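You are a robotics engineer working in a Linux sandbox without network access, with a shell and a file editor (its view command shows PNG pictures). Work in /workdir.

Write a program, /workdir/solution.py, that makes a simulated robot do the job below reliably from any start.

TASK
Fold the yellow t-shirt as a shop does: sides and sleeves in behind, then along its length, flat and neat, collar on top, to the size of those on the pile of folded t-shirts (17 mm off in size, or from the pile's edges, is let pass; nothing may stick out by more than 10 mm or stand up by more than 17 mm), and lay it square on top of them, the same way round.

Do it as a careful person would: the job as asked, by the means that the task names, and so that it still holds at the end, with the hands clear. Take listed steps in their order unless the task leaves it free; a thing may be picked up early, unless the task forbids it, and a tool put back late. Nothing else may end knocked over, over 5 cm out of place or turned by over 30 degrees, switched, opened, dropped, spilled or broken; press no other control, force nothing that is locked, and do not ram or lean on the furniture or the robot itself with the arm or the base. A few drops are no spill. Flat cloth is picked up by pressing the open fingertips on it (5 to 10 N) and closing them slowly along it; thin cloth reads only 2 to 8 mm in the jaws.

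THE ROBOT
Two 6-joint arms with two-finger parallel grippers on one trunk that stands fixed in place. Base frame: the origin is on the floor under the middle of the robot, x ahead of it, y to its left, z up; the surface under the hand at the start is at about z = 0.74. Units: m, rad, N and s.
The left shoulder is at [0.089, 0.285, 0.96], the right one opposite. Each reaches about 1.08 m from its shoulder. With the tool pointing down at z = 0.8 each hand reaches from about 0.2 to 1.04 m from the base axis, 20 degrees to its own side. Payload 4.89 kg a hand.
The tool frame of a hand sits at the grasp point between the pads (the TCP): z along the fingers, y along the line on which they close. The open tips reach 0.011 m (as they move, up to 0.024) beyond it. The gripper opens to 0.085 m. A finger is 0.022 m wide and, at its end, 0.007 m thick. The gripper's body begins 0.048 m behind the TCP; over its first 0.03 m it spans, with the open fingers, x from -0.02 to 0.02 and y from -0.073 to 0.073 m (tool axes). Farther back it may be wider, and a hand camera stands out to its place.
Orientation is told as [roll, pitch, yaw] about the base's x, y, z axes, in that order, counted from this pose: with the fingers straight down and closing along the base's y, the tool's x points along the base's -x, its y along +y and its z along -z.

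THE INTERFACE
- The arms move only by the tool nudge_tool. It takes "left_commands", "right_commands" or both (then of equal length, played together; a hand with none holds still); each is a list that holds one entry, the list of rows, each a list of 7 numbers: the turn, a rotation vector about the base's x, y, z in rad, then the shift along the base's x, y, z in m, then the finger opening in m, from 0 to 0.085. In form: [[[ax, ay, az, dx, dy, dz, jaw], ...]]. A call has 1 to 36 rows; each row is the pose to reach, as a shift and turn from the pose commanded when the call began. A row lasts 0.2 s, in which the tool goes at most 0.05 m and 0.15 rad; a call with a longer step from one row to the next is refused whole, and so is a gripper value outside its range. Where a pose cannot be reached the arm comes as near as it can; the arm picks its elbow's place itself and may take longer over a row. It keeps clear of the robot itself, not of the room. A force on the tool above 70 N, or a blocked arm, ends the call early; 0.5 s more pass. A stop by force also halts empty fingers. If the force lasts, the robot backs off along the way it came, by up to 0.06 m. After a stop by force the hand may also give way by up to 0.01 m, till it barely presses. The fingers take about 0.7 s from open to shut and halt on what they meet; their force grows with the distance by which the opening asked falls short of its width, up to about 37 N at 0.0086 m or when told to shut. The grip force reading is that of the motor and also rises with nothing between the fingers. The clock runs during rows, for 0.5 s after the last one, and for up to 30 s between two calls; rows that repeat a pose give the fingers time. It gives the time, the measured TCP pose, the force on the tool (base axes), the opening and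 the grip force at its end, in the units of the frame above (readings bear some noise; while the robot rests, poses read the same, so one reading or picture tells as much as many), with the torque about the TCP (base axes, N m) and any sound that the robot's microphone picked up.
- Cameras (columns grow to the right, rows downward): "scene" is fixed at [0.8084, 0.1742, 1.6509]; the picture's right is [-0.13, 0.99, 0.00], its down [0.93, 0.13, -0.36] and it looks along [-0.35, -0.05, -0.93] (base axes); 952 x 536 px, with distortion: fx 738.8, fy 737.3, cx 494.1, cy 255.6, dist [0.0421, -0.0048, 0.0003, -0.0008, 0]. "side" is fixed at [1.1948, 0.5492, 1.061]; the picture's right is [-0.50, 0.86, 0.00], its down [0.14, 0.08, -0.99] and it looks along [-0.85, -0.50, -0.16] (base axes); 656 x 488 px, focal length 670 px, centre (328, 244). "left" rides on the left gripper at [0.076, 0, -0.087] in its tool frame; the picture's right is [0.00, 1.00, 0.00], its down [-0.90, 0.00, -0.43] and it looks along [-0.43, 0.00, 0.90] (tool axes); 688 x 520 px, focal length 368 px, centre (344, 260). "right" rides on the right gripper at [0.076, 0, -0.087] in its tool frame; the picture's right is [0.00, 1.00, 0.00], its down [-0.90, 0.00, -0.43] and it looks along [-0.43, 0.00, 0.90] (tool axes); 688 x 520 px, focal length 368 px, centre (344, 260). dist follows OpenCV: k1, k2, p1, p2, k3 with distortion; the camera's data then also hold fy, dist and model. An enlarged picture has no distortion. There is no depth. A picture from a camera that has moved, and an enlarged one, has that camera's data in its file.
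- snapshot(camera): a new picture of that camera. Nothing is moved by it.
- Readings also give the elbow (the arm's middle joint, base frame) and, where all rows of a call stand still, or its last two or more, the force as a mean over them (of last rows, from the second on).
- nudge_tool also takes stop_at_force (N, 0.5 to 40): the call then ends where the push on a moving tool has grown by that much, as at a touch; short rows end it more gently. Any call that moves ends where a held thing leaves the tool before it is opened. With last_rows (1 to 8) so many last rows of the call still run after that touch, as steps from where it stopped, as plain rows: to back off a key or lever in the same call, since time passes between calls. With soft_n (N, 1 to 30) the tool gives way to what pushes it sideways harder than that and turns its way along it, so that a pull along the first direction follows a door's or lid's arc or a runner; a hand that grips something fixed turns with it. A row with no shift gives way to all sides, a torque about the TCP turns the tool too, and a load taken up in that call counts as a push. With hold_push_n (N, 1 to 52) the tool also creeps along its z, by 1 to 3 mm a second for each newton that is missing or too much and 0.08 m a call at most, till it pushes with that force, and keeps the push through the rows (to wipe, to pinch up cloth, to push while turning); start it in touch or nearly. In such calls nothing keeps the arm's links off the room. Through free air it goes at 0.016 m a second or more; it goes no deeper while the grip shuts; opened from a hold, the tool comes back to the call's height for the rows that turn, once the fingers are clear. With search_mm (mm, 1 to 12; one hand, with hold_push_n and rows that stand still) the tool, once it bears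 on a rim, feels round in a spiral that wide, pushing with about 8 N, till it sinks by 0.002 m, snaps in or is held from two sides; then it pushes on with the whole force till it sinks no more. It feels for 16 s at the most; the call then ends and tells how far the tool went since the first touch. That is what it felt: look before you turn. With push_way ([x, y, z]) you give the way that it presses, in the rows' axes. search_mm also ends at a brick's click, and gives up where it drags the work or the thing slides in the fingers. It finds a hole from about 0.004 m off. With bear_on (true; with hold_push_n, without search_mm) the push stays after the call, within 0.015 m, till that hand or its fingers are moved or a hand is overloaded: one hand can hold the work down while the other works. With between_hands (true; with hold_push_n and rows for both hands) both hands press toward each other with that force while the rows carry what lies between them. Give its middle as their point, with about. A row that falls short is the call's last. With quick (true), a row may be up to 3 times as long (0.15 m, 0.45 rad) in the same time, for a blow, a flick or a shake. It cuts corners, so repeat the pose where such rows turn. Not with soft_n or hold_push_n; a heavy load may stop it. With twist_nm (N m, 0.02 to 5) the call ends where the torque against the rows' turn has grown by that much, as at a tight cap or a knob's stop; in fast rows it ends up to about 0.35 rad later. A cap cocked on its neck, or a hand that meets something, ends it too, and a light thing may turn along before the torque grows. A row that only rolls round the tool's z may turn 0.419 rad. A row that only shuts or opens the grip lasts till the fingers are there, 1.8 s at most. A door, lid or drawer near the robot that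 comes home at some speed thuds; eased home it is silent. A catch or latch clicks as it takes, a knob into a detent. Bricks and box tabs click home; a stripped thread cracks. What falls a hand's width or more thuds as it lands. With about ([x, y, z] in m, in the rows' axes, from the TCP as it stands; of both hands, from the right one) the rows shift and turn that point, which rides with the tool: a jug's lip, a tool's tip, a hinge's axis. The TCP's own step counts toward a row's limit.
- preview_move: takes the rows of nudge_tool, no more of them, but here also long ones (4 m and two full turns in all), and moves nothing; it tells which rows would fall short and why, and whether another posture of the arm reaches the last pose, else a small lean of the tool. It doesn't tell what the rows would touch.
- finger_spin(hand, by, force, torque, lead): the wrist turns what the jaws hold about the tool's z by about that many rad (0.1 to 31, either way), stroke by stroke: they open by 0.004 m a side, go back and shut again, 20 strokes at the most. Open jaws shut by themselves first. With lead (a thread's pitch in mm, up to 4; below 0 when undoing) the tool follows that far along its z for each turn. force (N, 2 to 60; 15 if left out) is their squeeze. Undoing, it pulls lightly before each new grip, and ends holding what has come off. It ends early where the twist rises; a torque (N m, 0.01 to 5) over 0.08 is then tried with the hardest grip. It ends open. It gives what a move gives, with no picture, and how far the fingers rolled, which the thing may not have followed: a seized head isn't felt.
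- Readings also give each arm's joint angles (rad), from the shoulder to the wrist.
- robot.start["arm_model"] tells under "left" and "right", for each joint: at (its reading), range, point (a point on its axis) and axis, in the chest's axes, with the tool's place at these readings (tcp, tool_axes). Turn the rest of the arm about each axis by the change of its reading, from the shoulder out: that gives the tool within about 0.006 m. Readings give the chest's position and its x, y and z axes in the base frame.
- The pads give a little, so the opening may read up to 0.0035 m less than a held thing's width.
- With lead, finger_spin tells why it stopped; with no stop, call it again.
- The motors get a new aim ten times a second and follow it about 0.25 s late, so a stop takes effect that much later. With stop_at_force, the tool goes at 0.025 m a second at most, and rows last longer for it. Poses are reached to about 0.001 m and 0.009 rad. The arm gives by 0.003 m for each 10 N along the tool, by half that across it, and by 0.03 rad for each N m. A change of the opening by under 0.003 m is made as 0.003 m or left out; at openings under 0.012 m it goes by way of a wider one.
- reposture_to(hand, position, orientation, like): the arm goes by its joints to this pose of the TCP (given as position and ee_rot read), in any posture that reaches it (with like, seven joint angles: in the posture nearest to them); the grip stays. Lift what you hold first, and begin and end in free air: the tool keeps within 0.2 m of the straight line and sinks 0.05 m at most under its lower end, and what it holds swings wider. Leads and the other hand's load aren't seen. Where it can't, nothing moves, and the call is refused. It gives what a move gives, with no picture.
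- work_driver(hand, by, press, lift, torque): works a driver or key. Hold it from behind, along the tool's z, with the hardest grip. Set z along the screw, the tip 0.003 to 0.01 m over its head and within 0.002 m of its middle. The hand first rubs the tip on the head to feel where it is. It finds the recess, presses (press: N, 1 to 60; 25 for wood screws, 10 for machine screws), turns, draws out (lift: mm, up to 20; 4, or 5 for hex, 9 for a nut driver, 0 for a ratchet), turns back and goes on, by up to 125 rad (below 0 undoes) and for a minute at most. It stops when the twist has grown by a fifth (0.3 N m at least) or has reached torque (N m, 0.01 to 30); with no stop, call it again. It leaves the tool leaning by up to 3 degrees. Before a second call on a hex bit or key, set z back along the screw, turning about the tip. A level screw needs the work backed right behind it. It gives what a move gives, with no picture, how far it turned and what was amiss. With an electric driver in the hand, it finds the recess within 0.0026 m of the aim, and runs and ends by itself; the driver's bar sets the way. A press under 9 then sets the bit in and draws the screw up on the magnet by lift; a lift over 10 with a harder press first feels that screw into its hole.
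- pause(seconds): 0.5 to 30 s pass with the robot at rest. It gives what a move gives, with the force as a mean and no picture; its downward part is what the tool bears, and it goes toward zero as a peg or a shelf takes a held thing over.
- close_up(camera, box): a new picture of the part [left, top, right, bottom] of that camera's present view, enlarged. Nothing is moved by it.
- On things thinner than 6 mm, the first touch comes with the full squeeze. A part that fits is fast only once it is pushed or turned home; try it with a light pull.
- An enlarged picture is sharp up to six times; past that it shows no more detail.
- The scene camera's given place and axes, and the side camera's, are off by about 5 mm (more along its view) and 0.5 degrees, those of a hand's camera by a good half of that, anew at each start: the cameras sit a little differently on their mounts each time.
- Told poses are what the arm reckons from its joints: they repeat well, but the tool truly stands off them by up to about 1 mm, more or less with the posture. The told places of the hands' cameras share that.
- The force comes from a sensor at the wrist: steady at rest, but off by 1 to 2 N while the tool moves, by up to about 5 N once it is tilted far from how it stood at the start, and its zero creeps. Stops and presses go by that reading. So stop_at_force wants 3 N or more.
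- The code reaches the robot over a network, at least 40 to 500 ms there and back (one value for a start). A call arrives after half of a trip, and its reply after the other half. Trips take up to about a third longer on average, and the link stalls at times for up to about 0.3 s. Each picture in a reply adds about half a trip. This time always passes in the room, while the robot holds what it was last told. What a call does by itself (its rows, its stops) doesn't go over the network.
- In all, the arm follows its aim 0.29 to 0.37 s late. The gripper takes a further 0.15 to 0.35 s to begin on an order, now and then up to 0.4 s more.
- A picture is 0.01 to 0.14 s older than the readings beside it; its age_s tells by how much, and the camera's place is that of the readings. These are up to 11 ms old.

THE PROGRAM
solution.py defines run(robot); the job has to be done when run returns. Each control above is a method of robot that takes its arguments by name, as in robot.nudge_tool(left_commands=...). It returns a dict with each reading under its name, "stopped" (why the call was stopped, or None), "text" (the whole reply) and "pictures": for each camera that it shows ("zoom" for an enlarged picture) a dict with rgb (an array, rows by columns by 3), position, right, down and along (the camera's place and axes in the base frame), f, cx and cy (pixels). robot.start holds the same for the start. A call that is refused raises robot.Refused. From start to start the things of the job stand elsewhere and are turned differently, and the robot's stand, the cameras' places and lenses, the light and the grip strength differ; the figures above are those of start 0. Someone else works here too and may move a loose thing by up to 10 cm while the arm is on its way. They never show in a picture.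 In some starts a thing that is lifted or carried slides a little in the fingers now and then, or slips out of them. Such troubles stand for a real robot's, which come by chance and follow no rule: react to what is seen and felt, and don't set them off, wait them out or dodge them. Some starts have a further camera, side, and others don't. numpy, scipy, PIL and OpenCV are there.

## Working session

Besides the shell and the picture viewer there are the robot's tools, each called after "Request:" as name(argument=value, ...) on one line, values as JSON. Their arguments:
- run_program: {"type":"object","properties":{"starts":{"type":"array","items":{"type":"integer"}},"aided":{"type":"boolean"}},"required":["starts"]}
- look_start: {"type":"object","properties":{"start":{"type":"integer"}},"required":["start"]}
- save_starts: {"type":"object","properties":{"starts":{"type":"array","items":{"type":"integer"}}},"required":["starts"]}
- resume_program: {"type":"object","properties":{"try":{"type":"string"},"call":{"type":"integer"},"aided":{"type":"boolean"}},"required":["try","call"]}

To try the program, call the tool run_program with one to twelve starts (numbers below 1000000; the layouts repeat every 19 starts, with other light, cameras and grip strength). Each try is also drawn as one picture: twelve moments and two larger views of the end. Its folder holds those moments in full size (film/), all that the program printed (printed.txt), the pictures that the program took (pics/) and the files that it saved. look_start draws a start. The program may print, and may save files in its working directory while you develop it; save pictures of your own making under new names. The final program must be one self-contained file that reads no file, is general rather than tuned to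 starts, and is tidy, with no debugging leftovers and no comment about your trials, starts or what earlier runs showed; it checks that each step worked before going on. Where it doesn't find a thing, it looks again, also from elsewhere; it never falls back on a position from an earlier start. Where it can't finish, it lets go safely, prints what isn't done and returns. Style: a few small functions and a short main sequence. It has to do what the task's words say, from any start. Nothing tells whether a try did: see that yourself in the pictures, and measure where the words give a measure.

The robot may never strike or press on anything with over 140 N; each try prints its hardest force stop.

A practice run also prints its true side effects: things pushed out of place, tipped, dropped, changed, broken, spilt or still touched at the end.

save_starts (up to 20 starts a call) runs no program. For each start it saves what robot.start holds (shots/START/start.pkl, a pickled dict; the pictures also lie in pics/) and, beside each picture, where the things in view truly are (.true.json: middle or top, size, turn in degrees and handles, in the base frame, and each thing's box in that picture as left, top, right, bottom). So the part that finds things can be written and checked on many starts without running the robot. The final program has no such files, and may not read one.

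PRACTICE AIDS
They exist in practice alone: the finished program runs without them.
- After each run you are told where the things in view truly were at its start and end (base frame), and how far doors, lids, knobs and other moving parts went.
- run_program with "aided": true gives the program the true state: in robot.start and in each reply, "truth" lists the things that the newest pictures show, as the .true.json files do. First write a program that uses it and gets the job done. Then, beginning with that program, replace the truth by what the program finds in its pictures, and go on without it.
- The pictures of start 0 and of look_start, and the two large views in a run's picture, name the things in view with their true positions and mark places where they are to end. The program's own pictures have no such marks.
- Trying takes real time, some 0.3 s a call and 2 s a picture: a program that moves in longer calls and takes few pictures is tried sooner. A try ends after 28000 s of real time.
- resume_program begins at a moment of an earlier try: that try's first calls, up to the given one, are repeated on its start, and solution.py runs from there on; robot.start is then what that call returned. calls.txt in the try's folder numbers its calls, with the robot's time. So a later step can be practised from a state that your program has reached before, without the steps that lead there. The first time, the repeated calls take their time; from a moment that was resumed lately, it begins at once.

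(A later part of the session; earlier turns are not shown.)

```bash
cd /workdir; sed -n 720,1050p main.py
```

```text
def pinch(arms, grips, closing):
    """Presses the open fingertips on the cloth, shuts them and makes sure that they hold it."""
    travel(arms, {h: moved(q, rise=0.11) for h, q in grips.items()})
    arms.move({h: [moved(q, rise=0.008), q] for h, q in grips.items()}, speed=[0.035, 0.005])
    arms.play(closing)
    if not all(arms.holds(h) for h in grips):
        raise Setback("a pinch came up empty")


def let_go(arms, away):
    """Opens the hands and draws them off the cloth."""
    arms.play({h: [moved(arms.pose[h], rise=0.01 * abs(tool_frames(arms.pose[h])[1][0, 2, 1]), jaw=0.02)] for h in away})
    ways = [{h: [moved(arms.aim[h], part * shift, 0.008), moved(arms.aim[h], 1.2 * part * shift, 0.09) * [1, 1, 1, 1, lean, lean, 1]]
             for h, shift in away.items()} for part in (1, 0.5, 0, -0.5) for lean in (1, 0.5, 0)]
    arms.move(max(ways, key=lambda way: min(0.015, arms.room(way))), speed=[0.02, 0.04])


def put_down(arms):
    """Lowers whatever the hands may hold over the table and lets it go."""
    shut = [h for h in HANDS if arms.pose[h][6] < 0.01]
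    high = [h for h in shut if arms.pose[h][2] > 0.1 and arms.holds(h)]
    if high:
        middle = np.mean([arms.table.local(plane(arms.pose[h])) for h in high])
        shift = arms.table.place(complex(*np.clip([middle.real, middle.imag], 0.15, 0.35))) - arms.table.place(middle)
        with suppress(Setback):
            arms.move({h: [moved(arms.aim[h], shift), moved(arms.aim[h], shift, 0.06 - arms.aim[h][2])] for h in high})
    if shut:
        with suppress(Setback):
            let_go(arms, {h: 0j for h in shut})


@contextmanager
def recovering(arms):
    """Ends a step that meets a setback with the cloth put down."""
    try:
        yield
    except Setback as setback:
        print("Setback:", setback)
        put_down(arms)


def resting(hand, place, pads, level, opening):
    """The pose in which both open fingertips rest on a level, leaning along their pads as far as it takes."""
    q = within_reach(hand, pose(place, level + 0.02, yaw_of(hand, place, pads), jaw=opening), pads * np.sign(dot(pads, place - BASE[hand])))[0]
    q[2] = level + np.abs(tool_frames(q)[1][0, 2]) @ [0.011, 0.007 + opening / 2, -fingertip_shortfall(opening)]
    return q


def shovel(arms, places, heights, way, opening, speeds):
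    """Moves both open fingertips, pointing a given way, through heights over places."""
    options = []
    for hand, lean in product(HANDS, (0.55, 0.8, 0.3)):
        tips = np.add(heights, 0.011 * np.sin(lean) - fingertip_shortfall(opening) * np.cos(lean))
        path = list(pose(places, tips, np.unwrap(yaw_of(hand, places, -way)), lean * way, opening))
        options.append((3 * abs(lean - 0.6) + 20 * length(within_reach(hand, path) - path).max(), {hand: path}))
    plan = easiest(arms, options)
    if not plan:
        raise Setback("a spot to push on is out of reach")
    (hand, path), = plan[1].items()
    travel(arms, {hand: moved(path[0], rise=0.11)})
    arms.move({hand: path}, [0.03, *speeds])
    lift_off(arms, hand)


def plan_press(arms, place, goal, along, level, turn=0.0, opening=0.08):
    """The easiest path, if any, for open fingertips in a row about along a direction to go from a place to a goal and to turn."""
    stations = [(place + t * (goal - place), t * turn) for t in np.linspace(0, 1, 3 + int(abs(turn) / 0.3))]
    options = []
    for hand, twist in product(HANDS, np.arange(8) * np.pi / 4):
        path = [resting(hand, spot, 1j * along * np.exp(1j * (twist + angle)), level, opening) for spot, angle in stations]
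        if np.abs(np.diff(np.array(path)[:, 3])).max() < 1:
            options.append((abs(np.sin(twist)) + 3 * length(np.array(path)[:, 4:6]).max(), {hand: path}))
    return easiest(arms, options)


def press(arms, plan, force):
    """Lowers the fingertips to the start of their path, or till they bear on something; gives the hand and the rest of the path."""
    if not plan:
        raise Setback("a spot to press on is out of reach")
    (hand, path), = plan[1].items()
    travel(arms, {hand: moved(path[0], rise=0.06)}, path[0][2] + 0.06)
    arms.move({hand: [moved(path[0], rise=0.025), path[0]]}, [0.02, 0.005], stop_at_force=force)
    return hand, [moved(q, rise=arms.aim[hand][2] - path[0][2]) for q in path[1:]]


def lift_off(arms, hand):
    """Lifts the open fingertips; the robot may stop them on the way, taking what they rested on for a lost load."""
    with suppress(Setback):
        arms.move({hand: [moved(arms.aim[hand], rise=0.08)]}, 0.02)


def pat(arms, place, along, level):
    """Presses cloth flat with the open fingertips."""
    lift_off(arms, press(arms, plan_press(arms, place, place, along, level, opening=0.05), 5)[0])


def slide(arms, plan, force=4):
    """Slides something flat along under the open fingertips."""
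    hand, path = press(arms, plan, 3)
    pushing = dict(hold_push_n=force, push_way=[0, 0, -1])
    if force > 5:
        arms.play({hand: [arms.aim[hand]] * 6}, **pushing)
        path = [moved(q, rise=arms.aim[hand][2] - path[0][2]) for q in path]
    arms.move({hand: path}, 0.025, **pushing)
    lift_off(arms, hand)


# ---------------------------------------------------------------- spreading the shirt out

def lay_choices(table, pile, hold):
    """Costs, ends, directions and lines of the hands for dragging a hanging shirt out flat, the best first."""
    ends = table.place(np.add.outer(np.arange(0.0, 0.6, 0.02), 1j * np.arange(0.05, 0.6, 0.02))).reshape(-1, 1)
    across = np.exp(1j * np.radians(np.arange(15, 166, 5)))
    if hold.body is None:
        across, forward = np.r_[across, across], np.r_[1j * across, -1j * across]
    else:
        forward = 1j * across * np.sign(dot(1j * hold.across, hold.body))
    cost = (np.angle(across / hold.across) / 1.5) ** 2 + (np.angle(across / 1j) / 1.2) ** 4 + 0 * ends.real
    for h in HANDS:
        end = ends + SIDE[h] * hold.half * across
        begin = end - (hold.drop + 0.05) * forward
        cost += strain(h, end, 0.88) + 0.5 * strain(h, begin, 0.8) + 2 * strain(h, end - hold.drop * forward, 0.82)
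        cost += (np.maximum(0, np.maximum(table.local(begin).imag, table.local(end).imag) - 0.54 + 0.15 * hold.splay) / 0.03) ** 2
        cost += (np.maximum(0, 0.27 - begin.real) / 0.03) ** 2
        cost += LEAN_COST * hold.splay * (np.clip(np.abs(end + 0.14 * forward - BASE[h]) - 0.88, 0, 0.15) / 0.05) ** 2
        for spot in hold.next_grips:
            cost += np.minimum(1.5, strain(h, ends + spot.real * forward + SIDE[h] * spot.imag * across, 0.86))
    free = table.local(pile.patch.points).real.min() - 0.01
    for corner, side in product(hold.footprint, (1, -1)):
        spot = table.local(ends + forward * mirrored(corner, side))
        for margin in (spot.real, spot.imag, TABLE_DEPTH - 0.1 - spot.imag, free - spot.real):
            cost += (np.maximum(0, 0.04 - margin) / 0.025) ** 2
    i, j = np.unravel_index(np.argsort(cost, axis=None)[:1200], cost.shape)
    return cost[i, j], ends[i, 0], forward[j], across[j]


def lay_paths(plan, grips, half):
    """Paths that lift the gripped cloth, and that drag it out along the table."""
    lift, drag, forward, across = {}, {}, plan.forward, plan.turned
    middle, begin = np.mean([plane(q) for q in grips.values()]), plan.end - (plan.drop + 0.05) * forward
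    for h, q in grips.items():
        yaw = q[3] + np.angle(across / plan.across)
        if plan.splay:
            yaw += np.angle((np.exp(1j * yaw) / forward) ** 2) / 2
        finish, tilt = plan.end + SIDE[h] * half * across, -SIDE[h] * plan.tilt * across
        top = pose(begin + SIDE[h] * half * across, plan.drop + 0.04, yaw, -SIDE[h] * max(plan.tilt, 0.7 * plan.splay) * across)
        lift[h] = [moved(q, rise=0.05, jaw=0)]
        for t in (0.25, 0.5, 0.75, 1):
            place = middle + t * (begin - middle) + SIDE[h] * half * plan.across * (across / plan.across) ** t
            lift[h].append(lift[h][0] + t * (top - lift[h][0]))
            lift[h][-1][..., :3] = space(place, 0.05 + (plan.drop - 0.01) * t ** 0.6)
        splay = plan.splay * SIDE[h] * np.sign(dot(across, 1j * forward))
        trailing = -forward * np.exp(1j * splay)
        drag[h] = [moved(top, 0.02 * forward, -0.04), pose(finish - 0.09 * forward, 0.08, yaw + 0.7 * splay, tilt + 0.3 * trailing),
                   pose(finish, 0.012, yaw + splay, tilt + 0.55 * trailing)]
    return lift, drag


def lay_ways(arms, pile, edge, hold, extra_tilt):
    """Safe ways for the hands to take their edges (place, outward normal) and lay the shirt out by them."""
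    line = edge["left"][0] - edge["right"][0]
    plan = SimpleNamespace(across=unit(line), outwards={h: edge[h][1] for h in HANDS}, **hold)
    plan.body = -sum(plan.outwards.values()) if plan.splay else None
    plan.tilt, near = np.clip(3 * (0.15 - abs(line) / 2), 0, 0.25) + extra_tilt, min(plan.half, abs(line) / 2)
    options = [dict(zip(HANDS, grips)) for grips in product(*(edge_grips(h, *edge[h], plan.bite, -SIDE[h] * plan.tilt * plan.across) for h in HANDS))]
    options = [grips for grips in options if clearance(grips, arms.table) > 0.02]
    costs, *choices = lay_choices(arms.table, pile, plan) if options else [None]
    for plan.grips in options:
        plan.end, plan.forward, plan.turned = choices
        lift, drag = lay_paths(plan, plan.grips, near)[0], lay_paths(plan, plan.grips, plan.half)[1]
        for k in roomy([{h: (lift[h] + drag[h])[k] for h in HANDS} for k in (-1, 4, 2, -2)], arms.table)[:100:11]:
            plan.end, plan.forward, plan.turned = (choice[k] for choice in choices)
            lift, drag = lay_paths(plan, plan.grips, near)
            if all(arms.room({h: lift[h] + path[h] for h in HANDS}, plan.grips) > 0.02 for path in (drag, lay_paths(plan, plan.grips, plan.half)[1])):
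                yield SimpleNamespace(cost=costs[k] + 5 * extra_tilt + sum(strain(h, edge[h][0], 0.88) for h in HANDS), **vars(plan))
                break


def plan_lay(arms, pile, edges, hold):
    """The cheapest safe way, if any, to lay the shirt out by two edges."""
    plans = []
    for extra_tilt, pair in product((0.0, 0.3), (edges, edges[::-1])):
        if not plans or not extra_tilt or min(plan.cost for plan in plans) > 4:
            plans += lay_ways(arms, pile, dict(zip(HANDS, pair)), hold, extra_tilt)
    return min(plans, key=lambda plan: plan.cost, default=None)


def lay_out(arms, plan):
    """Takes the shirt in both hands, pulls it taut and drags it out flat."""
    def half_apart():
        return abs(plane(arms.pose["left"]) - plane(arms.pose["right"])) / 2

    pinch(arms, plan.grips, {h: closing_rows(plan.grips[h], plan.outwards[h]) for h in HANDS})
    held = dict(arms.pose)
    arms.move(lay_paths(plan, held, min(plan.half, half_apart()))[0])
    half = half_apart()
    if plan.half > half + 0.003:
        taut = arms.move({h: path[-1:] for h, path in lay_paths(plan, held, plan.half)[0].items()}, stop_at_force=3)
        half = half_apart() - 0.008 * taut
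    drag = lay_paths(plan, held, half)[1]
    arms.move(drag)
    let_go(arms, {h: -0.035 * unit(plane(drag[h][-1][4:6])) for h in HANDS})


def by_shoulders(shirt, half):
    """A hold on the shoulders, as far out as they lie flat, for a lay that turns the shirt over."""
    line, out, edges = np.array([z for _, z in HALF_OUTLINE[3:8]]), np.arange(half, 0.135, -0.005), []
    for side in (1, -1):
        spots = shirt.place(np.interp(out, line.imag, line.real) + 1j * out, side)
        misses = [max(0.011, abs(shirt.edge_near(spot) - spot)) for spot in spots]
        edges.append((shirt.edge_near(spots[np.argmin(misses)]), shirt.up * np.exp(0.53j * side)))
    return edges, dict(half=half + 0.005, drop=0.35, bite=0.028, splay=0.53,
                       footprint=[z + 0.085 for z in (0.05j, CUFF_TOP, HEM_CORNER)] + [-0.375 + 0.08j] * int(shirt.face_up),
                       next_grips=[0.05 + 0.07j, -0.33 + 0.07j] if shirt.face_up else [])


def by_corners(shirt, skip):
    """A hold on two good corners that lie far apart."""
    pairs = sorted(combinations(shirt.corners(), 2), key=lambda ab: -abs(ab[0][0] - ab[1][0]) - ab[0][2] - ab[1][2])
    edges = [corner[:2] for corner in pairs[skip % len(pairs)]]
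    return edges, dict(half=0.24, drop=0.34, bite=FIRST_BITE, splay=0.0, footprint=[0.24j, -0.33 + 0.12j], next_grips=[])


def turn_shoulder_out(arms, shirt):
    """Flips a shoulder that lies turned over back out; gives the shirt as it then lies."""
    for level in (0.005, 0.003):
        side = max((1, -1), key=shirt.dent)
        if shirt.face_up or shirt.patch.area < 0.125 or not 0.018 < shirt.dent(side) < 0.06:
            break
        edge, outward = shirt.edge_near(shirt.place(-0.04 + 0.075j, side)), shirt.up * np.exp(0.3j * side)
        shovel(arms, edge + outward * np.array([-0.065, -0.02, 0.03]), [level, level, 0.03], outward, 0.05, [0.015, 0.015])
        shirt = see_shirt(arms)
    return shirt


def better_place(arms, pile, shirt, edges, hold):
    """The cost, place and turn that would make the shirt easiest to take by a hold."""
    options = []
    for goal, turn in product(arms.table.place(np.array([0.22 + 0.22j, 0.26 + 0.28j])), np.radians(np.arange(-150, 181, 30))):
        spin = np.exp(1j * turn)
        outline = arms.table.local(goal + (shirt.points - shirt.centre) * spin)
        plan = plan_lay(arms, pile, [(goal + (edge - shirt.centre) * spin, outward * spin) for edge, outward in edges], hold)
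        if plan and min(outline.real.min(), outline.imag.min()) > -0.03:
            options.append((plan.cost + 10 + 3 * abs(turn), goal, turn))
    return min(options, key=lambda option: option[0], default=(np.inf, None, None))


def spread(arms, pile):
    """Lays the shirt out again and again till it lies flat on its face."""
    stuck = misses = 0
    for _ in range(16):
        with recovering(arms):
            shirt = turn_shoulder_out(arms, see_shirt(arms))
            if not shirt.face_up and shirt.unevenness() < 2.5:
                if shirt.unevenness() < 1 + 0.15 * misses:
                    return shirt
                misses += 1
            if shirt.match > 145 and stuck < 2:
                edges, hold = by_shoulders(shirt, (0.175, 0.16, 0.19)[misses % 3])
            else:
                edges, hold = by_corners(shirt, stuck // 2)
            plan = plan_lay(arms, pile, edges, hold)
            cost, stuck = plan.cost if plan else np.inf, stuck + 1
            movable = cost > 15 and shirt.patch.area < 0.08 or not plan and stuck > 3
            other, goal, turn = better_place(arms, pile, shirt, edges, hold) if movable else (cost, None, None)
            if other < cost:
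                slide(arms, plan_press(arms, shirt.centre, goal, shirt.up, 0.0, turn))
            elif plan:
                lay_out(arms, plan)
                stuck = 0
    raise Unable("the t-shirt does not come to lie flat")


# ---------------------------------------------------------------- folding

def across_crease(place, crease, square):
    """Where a place lands when it is folded over a crease that runs square to a direction."""
    return place - 2 * dot(place - crease, square) * square


def fold_path(held, edge, outward, goal, landing, arch, lean):
    """The arc on which a held edge is turned onto its goal, the fingers leaning back to the crease, and their way off it."""
    square = unit(edge - goal)
    radius = dot(plane(held) - (edge + goal) / 2, square)
    path = []
    for t in np.linspace(0, 1, 9)[1:]:
        step = moved(held, -radius * (1 - np.cos(np.pi * t)) * square, arch * radius * np.sin(np.pi * t) + landing * t ** 0.5, 0.0)
        turn = 2 * t * np.angle(square / outward)
        step[3] += turn
        step[4:6] += space(lean * t * outward * np.exp(1j * turn))[:2]
        path.append(step)
    return path + [moved(path[-1], -0.035 * square ** 2 / outward, 0.008)]


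def plan_fold(arms, edges, landing, arch, bite):
    """The easiest way, if any, to fold one or two edges (place, outward normal, goal) over."""
    def ways(hand, edge, outward, goal, inward):
        return [(3 * tilt ** 2 + 4 * (0.65 - lean), [q] + fold_path(closing_rows(q, outward)[-1], edge, outward, goal, landing, arch, lean))
                for tilt in (0, 0.25, 0.45, 0.65) for q in edge_grips(hand, edge, outward, bite, tilt * inward) for lean in (0.65, 0.3, 0.0, -0.3)]

    options = []
    for hands in permutations(HANDS, len(edges)):
        held = dict(zip(hands, edges))
        across = unit(held["left"][0] - held["right"][0]) if len(edges) == 2 else None
        for way in product(*(ways(h, *held[h], -SIDE[h] * across if across else unit(BASE[h] - held[h][0])) for h in hands)):
            costs, paths = zip(*way)
            options.append((sum(costs) + (np.angle((across or 1j) / 1j) / 1.3) ** 4, dict(zip(hands, paths)), held))
    return easiest(arms, options)


def fold(arms, plan):
    if not plan:
        raise Setback("a fold is out of reach")
    _, paths, held = plan
    pinch(arms, {h: path[0] for h, path in paths.items()}, {h: closing_rows(path[0], held[h][1]) for h, path in paths.items()})
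    arms.move({h: path[1:-1] for h, path in paths.items()}, speed=0.04)
    let_go(arms, {h: plane(path[-1] - path[-2]) for h, path in paths.items()})


def loose_edges(shirt, side, crease, square, corner):
    """The cuff and the hem's corner of one side, as far as they still lie beyond the crease, with where they belong."""
    def edge_at(place):
        k = np.abs(shirt.points - place).argmin()
        facing = shirt.normals[np.arange(k - 12, k + 13) % len(shirt.points)].mean()
        return shirt.points[k], square * np.exp(1j * np.clip(np.angle(facing / square), -0.7, 0.7))

    beyond, down = dot(shirt.points - crease, square), dot(shirt.neck - shirt.points, shirt.up)
    edges = []
    if beyond[down < 0.25].max() > 0.06:
        flat = shirt.place(0.45 * CUFF_TOP + 0.55 * CUFF_BOTTOM, side)
```

```bash
cd /workdir; sed -n 1050,1400p main.py
```

```text
        flat = shirt.place(0.45 * CUFF_TOP + 0.55 * CUFF_BOTTOM, side)
        cuff, outward = edge_at(flat)
        slack = np.clip(0.7 * dot(flat - cuff, square), -0.01, 0.018)
        edges.append((cuff, outward, across_crease(cuff + slack * square, crease, square)))
    tip = np.where(down > 0.33, beyond + 0.3 * down, -1).argmax()
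    if beyond[tip] > 0.018:
        edges.append((*edge_at(shirt.points[tip] + 0.02 * shirt.up), across_crease(corner + 0.02 * shirt.up, crease, square)))
    return edges


def fold_sides(arms, shirt, pile):
    """Folds both sides with their sleeves onto the back, to the pile's width; gives the strip that is left."""
    hem, half = sum(shirt.hem_corners.values()) / 2, pile.width / 2 + SHOULDER_EXTRA
    for side in (1, -1):
        corner = shirt.hem_corners[side]
        for _ in range(4):
            up = unit(shirt.collar.place - hem)
            crease = shirt.collar.place + up * (-0.026 + 1j * side * half)
            square = 1j * side * unit(crease - hem - 1j * side * up * (pile.width / 2 - HEM_TAPER))
            edges = loose_edges(shirt, side, crease + 0.004 * square, square, corner)
            if not edges:
                break
            with recovering(arms):
                plans = (plan_fold(arms, some, 0.016, 0.8, SIDE_BITE) for some in (edges, edges[:1]))
                fold(arms, next(filter(None, plans), None))
            shirt = see_shirt(arms, shirt)
            if shirt.met[PATTERN.part == "neck"].mean() < 0.3:
                raise Setback("the t-shirt has shifted")
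        outline = (shirt.points - shirt.collar.place) / up
        half += np.clip((half - outline.imag[np.abs(outline.real + 0.15) < 0.05].max()) / 2, -0.008, 0.008)
    strip = Box(shirt.patch, unit(shirt.collar.place - hem))
    if abs(strip.width - pile.width + 0.006) > 0.025 or strip.sticks_out() > 0.03:
        raise Setback("the sides do not lie folded in")
    return strip


def plan_length_fold(arms, centre, up, shoulders, crease):
    """A two-handed fold of a strip that lies, or were to lie, at a centre and with its collar a given way."""
    edges = [(centre + up * z, up, centre + up * across_crease(z, crease, 1)) for z in shoulders]
    grips, _, goals = arms.table.local(np.array(edges)).T
    overhang = -min(0, goals.real.min(), goals.imag.min())
    plan = overhang < 0.04 and grips.imag.min() > 0.005 and plan_fold(arms, edges, 0.025, ARCH, 0.036)
    return (plan[0] + 60 * overhang, *plan[1:]) if plan else None


def folding_place(arms, strip, pile, *shape):
    """The cost and the place, if any, at which both hands fold the strip best, even if it ends up a little off."""
    def cost(centre, offs):
        plans = [plan_length_fold(arms, centre + 0.01 * off * strip.up, strip.up * np.exp(0.05 * off), *shape) for off in offs]
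        return np.mean([plan[0] if plan else 14 for plan in plans]) + 4 * abs(centre - strip.centre)

    spots = arms.table.place(np.add.outer(np.arange(0.2, 0.43, 0.02), 1j * np.arange(0.09, 0.37, 0.03))).ravel()
    spots = [spot for spot in spots if pile.distance(spot + strip.up * strip.outline).min() > 0.03]
    best = sorted(spots, key=lambda spot: cost(spot, [0]))[:12]
    return min(((cost(spot, [0, 1j, -1j]), spot) for spot in best), key=lambda choice: choice[0], default=(np.inf, None))


def fold_or_move(arms, strip, pile, choosy):
    """Folds the strip's collar end over its hem, to the pile's length, or else slides it to where that goes better."""
    collar = fit_collar(strip.patch, strip.place(strip.length / 2), strip.up)
    shoulders = [(strip.edge_toward(1, 0.074j * side) - strip.centre) / strip.up for side in (1, -1)]
    crease = dot(collar.place - strip.centre, strip.up) - pile.length - LENGTH_EXTRA
    plan = plan_length_fold(arms, strip.centre, strip.up, shoulders, crease)
    if not plan or choosy and plan[0] > 4:
        cost, goal = folding_place(arms, strip, pile, shoulders, crease)
        if cost < (plan[0] - 1.5 if plan else 14):
            return slide(arms, plan_press(arms, strip.centre, goal + 0.017 * unit(goal - strip.centre), strip.up, 0.0))
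    return fold(arms, plan)


def is_neat(bundle, pile):
    return (bundle.face_up and bundle.sticks_out() < 0.025
            and abs(bundle.length - pile.length) < 0.04 and abs(bundle.width - pile.width) < 0.03)


def see_bundle(arms, up):
    view, _, patch = see_yellow(arms, 0.018)
    bundle = Box(patch, up)
    bundle.face_up = shows_print(view, patch)
    return bundle


def look_over(arms, place, up, base):
    """The box round the bundle near a place and on a base level, with its highest spot and how far that stands up."""
    pictures = [look_down_on(arms, place, aside) for aside in (-0.05, 0.05)]
    grid = place + up * np.add.outer(np.arange(0.2, -0.2, -0.001), 1j * np.arange(0.2, -0.2, -0.001))
    view = top_view(pictures, grid, base + 0.017)
    patch = largest_patch(is_yellow(view), grid)
    if not patch or patch.area < 0.02:
        raise Setback("the t-shirt is not where it should be")
    bundle = Box(patch, up)
    inner = cv2.erode(patch.filled.astype(np.uint8), np.ones((15, 15))) > 0
    heights = relief(pictures, grid, base + np.arange(0.0, 0.065, 0.0015))[inner]
    bundle.peak, bundle.stands_up = grid[inner][heights.argmax()], heights.max() - np.median(heights)
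    bundle.face_up = shows_print(view, patch)
    return bundle


def fold_length(arms, strip, pile):
    """Folds the strip along its length; gives the bundle, which lies face up."""
    for attempt in range(5):
        with recovering(arms):
            fold_or_move(arms, strip, pile, attempt == 0)
        bundle = see_bundle(arms, -strip.up)
        if is_neat(bundle, pile):
            return look_over(arms, bundle.centre, bundle.up, 0.0)
        strip = Box(bundle.patch, strip.up)
        if strip.length < 0.38:
            break
    raise Setback("the collar end does not fold over")


# ---------------------------------------------------------------- onto the pile

# The held fold's way up onto the pile: the part of the way that is still to go, and its height over the pile.
CLIMB = [(0.78, 0.046), (0.65, 0.076), (0.45, 0.094), (0.2, 0.094), (0.085, 0.071), (0.026, 0.046), (0.0, 0.024)]
BALANCE = -0.015


def far_side(table, pile):
    return 1j * pile.up * np.sign(dot(1j * pile.up, table.along))


def plan_tow(arms, edge, outward, end, pull, height):
    """The easiest way, if any, to take the bundle by its fold and to tow that to an end on top of the pile."""
    options = []
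    for hand, ahead in product(HANDS, (1j * outward, -1j * outward)):
        closing = scooping_rows(hand, edge, outward, ahead, 0.022)
        yaw, run_up = closing[0][3] + np.angle(pull / outward), dot(end - edge, pull)
        climb = [pose(end - part * run_up * pull, height + above, yaw, -(0.1 + 0.3 * part) * pull) for part, above in CLIMB]
        path = closing + [moved(closing[-1], 0.02 * outward, 0.015)] + climb
        awry = max(length(within_reach(hand, path) - path).max(), abs(dot(plane(closing[0][4:6]), ahead)))
        if awry < 0.3:
            options.append((5 * awry, {hand: path}, len(closing)))
    return easiest(arms, options)


def plan_shift(arms, bundle, goal, up):
    """A slide, if any, that takes the bundle to a goal and turns its collar a given way."""
    return plan_press(arms, bundle.place(BALANCE), goal + BALANCE * up, bundle.up, 0.006, np.angle(up / bundle.up))


def plan_stacking(arms, bundle, pile):
    """Where the pile has to come for a hand to tow the bundle onto it, where the bundle waits meanwhile, and its run-up."""
    def apart(a, b):
        return np.all((np.abs(dot(a - b, up)) > 0.245) | (np.abs(dot(a - b, side)) > 0.205))

    table, up, side, choices = arms.table, pile.up, far_side(arms.table, pile), []
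    for nearer, forward, run_up, aside in product(np.arange(0, 0.4, 0.04), (0, 0.05, 0.1, 0.15), (0.31, 0.29, 0.27), (0, 0.09, 0.18, 0.27)):
        depot = pile.centre - nearer * side - forward * up
        start = depot + run_up * up
        wait = start - aside * (side + 0.12 * up)
        clear = apart(wait, np.linspace(pile.centre, depot)) and apart(np.linspace(wait, start), depot)
        clear = clear and np.abs(np.linspace(bundle.centre, wait) - pile.centre).min() > min(0.3, abs(bundle.centre - pile.centre) - 0.01)
        on_table = table.local(depot).imag > min(0.13, table.local(pile.centre).imag - 0.001) and table.local(np.r_[start, wait]).imag.max() < 0.56
        reach = min(strain(h, start, 0.85) for h in HANDS)
        if clear and on_table and reach < 1.5:
            moves = 0.1 * np.count_nonzero([nearer + forward, nearer, forward, aside])
            choices.append((moves + nearer + forward + 0.2 * aside - 3 * run_up + 0.1 * reach, depot, wait, run_up))
    for _, depot, wait, run_up in sorted(choices, key=lambda choice: choice[0]):
        start, fold_end = depot + run_up * up, (0.006 - pile.length / 2) * up
        if (plan_tow(arms, start + fold_end + 0.015 * up, -up, depot + fold_end, -up, pile.height)
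                and plan_shift(arms, bundle, wait, up) and plan_press(arms, wait, start, up, 0.006)):
            return depot, wait, run_up
    raise Unable("the pile is out of reach")


def line_up(arms, bundle, pile, goal):
    """Slides the bundle to a goal; gives it as it then lies."""
    for _ in range(3):
        if abs(goal - bundle.centre) + 0.1 * abs(np.angle(pile.up / bundle.up)) < 0.025:
            break
        slide(arms, plan_shift(arms, bundle, goal, pile.up))
        bundle = see_bundle(arms, pile.up)
    if not is_neat(bundle, pile) or abs(goal - bundle.centre) > 0.04:
        raise Setback("the folded t-shirt does not lie ready")
    return bundle


def draw_pile(arms, pile, depot):
    """Draws the pile nearer, pressing on it so firmly that its shirts keep together."""
    for _ in range(3):
        if abs(pile.centre - depot) < 0.025:
            break
        near = -0.02 * far_side(arms.table, pile)
        slide(arms, plan_press(arms, pile.centre + near, depot + near, pile.up, pile.height - 0.002), 16)
        pile = see_pile(arms)
    return pile


def push_back(arms, pile, home, see):
    """Pushes the pile back to its place, the fingertips against the edge of its lowest shirt, looking anew after each push."""
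    for _ in range(4):
        gap = home - pile.centre
        normal, half = max((far_side(arms.table, pile), pile.width / 2), (pile.up, pile.length / 2), key=lambda face: dot(gap, face[0]))
        if abs(gap) < 0.02 or dot(gap, normal) < 0.012:
            break
        way = normal * (1 + 1j * np.clip(np.tan(np.angle(gap / normal)), -0.35, 0.35))
        distance = dot(gap, normal)
        shovel(arms, pile.centre + way * (np.array([-0.04, 0, distance + 0.005, distance - 0.03]) - half), 0.002, normal, OPEN, [0.012, 0.02, 0.02])
        pile.centre += distance * way
        pile = see(pile)
    return pile


def tow(arms, bundle, pile):
    """Tows the bundle by its fold onto the pile that lies ahead of it."""
    edge = bundle.edge_toward(-1)
    end = pile.place(EDGE_AHEAD - bundle.length / 2)
    plan = plan_tow(arms, edge, -bundle.up, end, -pile.up, pile.height)
    if not plan:
        raise Setback("the pile is out of reach from where the t-shirt lies")
    ((hand, path),), shut = plan[1].items(), plan[2]
    pinch(arms, {hand: path[0]}, {hand: path[1:shut]})
    arms.move({hand: path[shut:]}, 0.045)
    let_go(arms, {hand: -0.02 * pile.up})


def see_stacked(arms, pile):
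    return look_over(arms, pile.centre, pile.up, pile.height + 0.005)


def misfit(bundle, pile):
    """How far the bundle's corners are from the pile's, along or across it."""
    corners = np.array([1 + 1j, 1 - 1j, -1 + 1j, -1 - 1j]) / 2
    off = np.subtract(*(box.place(corners.real * box.length + 1j * corners.imag * box.width) for box in (bundle, pile))) / pile.up
    return max(np.abs(off.real).max(), np.abs(off.imag).max())


def settle(arms, pile):
    """Pats the bundle on the pile flat and nudges it square; gives it as it then lies."""
    pat(arms, pile.place(0.026 - pile.length / 2), 1j * pile.up, pile.height + 0.006)
    for _ in range(PATS):
        bundle = see_stacked(arms, pile)
        off, turn = pile.centre - bundle.centre, np.angle(pile.up / bundle.up)
        if misfit(bundle, pile) > 0.012 and (abs(off) > 0.008 or abs(turn) > 0.1):
            place = bundle.place(BALANCE)
            slide(arms, plan_press(arms, place, place + off + 0.005 * unit(off), bundle.up, pile.height + 0.008, 2 * turn * (abs(turn) > 0.1)))
        elif bundle.stands_up > 0.007:
            spot = (bundle.peak - bundle.centre) / bundle.up
            pat(arms, bundle.place(complex(np.clip(spot.real, -0.09, 0.075), np.clip(spot.imag, -0.07, 0.07))), pile.up, pile.height + 0.006)
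        else:
            return bundle
    return see_stacked(arms, pile)


def stack(arms, bundle):
    """Lays the bundle square on the pile, which is drawn nearer for that if need be, and then pushed back."""
    def follow(pile):
        top = see_stacked(arms, pile)
        pile.up = top.up / turn
        pile.centre = top.centre - offset * pile.up
        return pile

    pile = see_pile(arms)
    home, (depot, wait, run_up) = pile.centre, plan_stacking(arms, bundle, pile)
    bundle = line_up(arms, bundle, pile, wait)
    pile = draw_pile(arms, pile, depot)
    tow(arms, line_up(arms, bundle, pile, pile.place(run_up)), pile)
    bundle = settle(arms, pile)
    offset, turn = (bundle.centre - pile.centre) / pile.up, bundle.up / pile.up
    push_back(arms, pile, home, follow)


PATS, ROUNDS = 4, 1


def run(robot):
    arms = Arms(robot, Table([robot.start["pictures"][camera] for camera in ("scene", *HANDS)]))
    try:
        for _ in range(ROUNDS):
            with recovering(arms):
                arms.table.obstacle = pile = see_pile(arms)
                bundle = fold_length(arms, fold_sides(arms, spread(arms, pile), pile), pile)
                arms.table.obstacle = None
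                stack(arms, bundle)
                break
    except Unable as reason:
        print("Not done:", reason)
    with recovering(arms):
        travel(arms, {})
```

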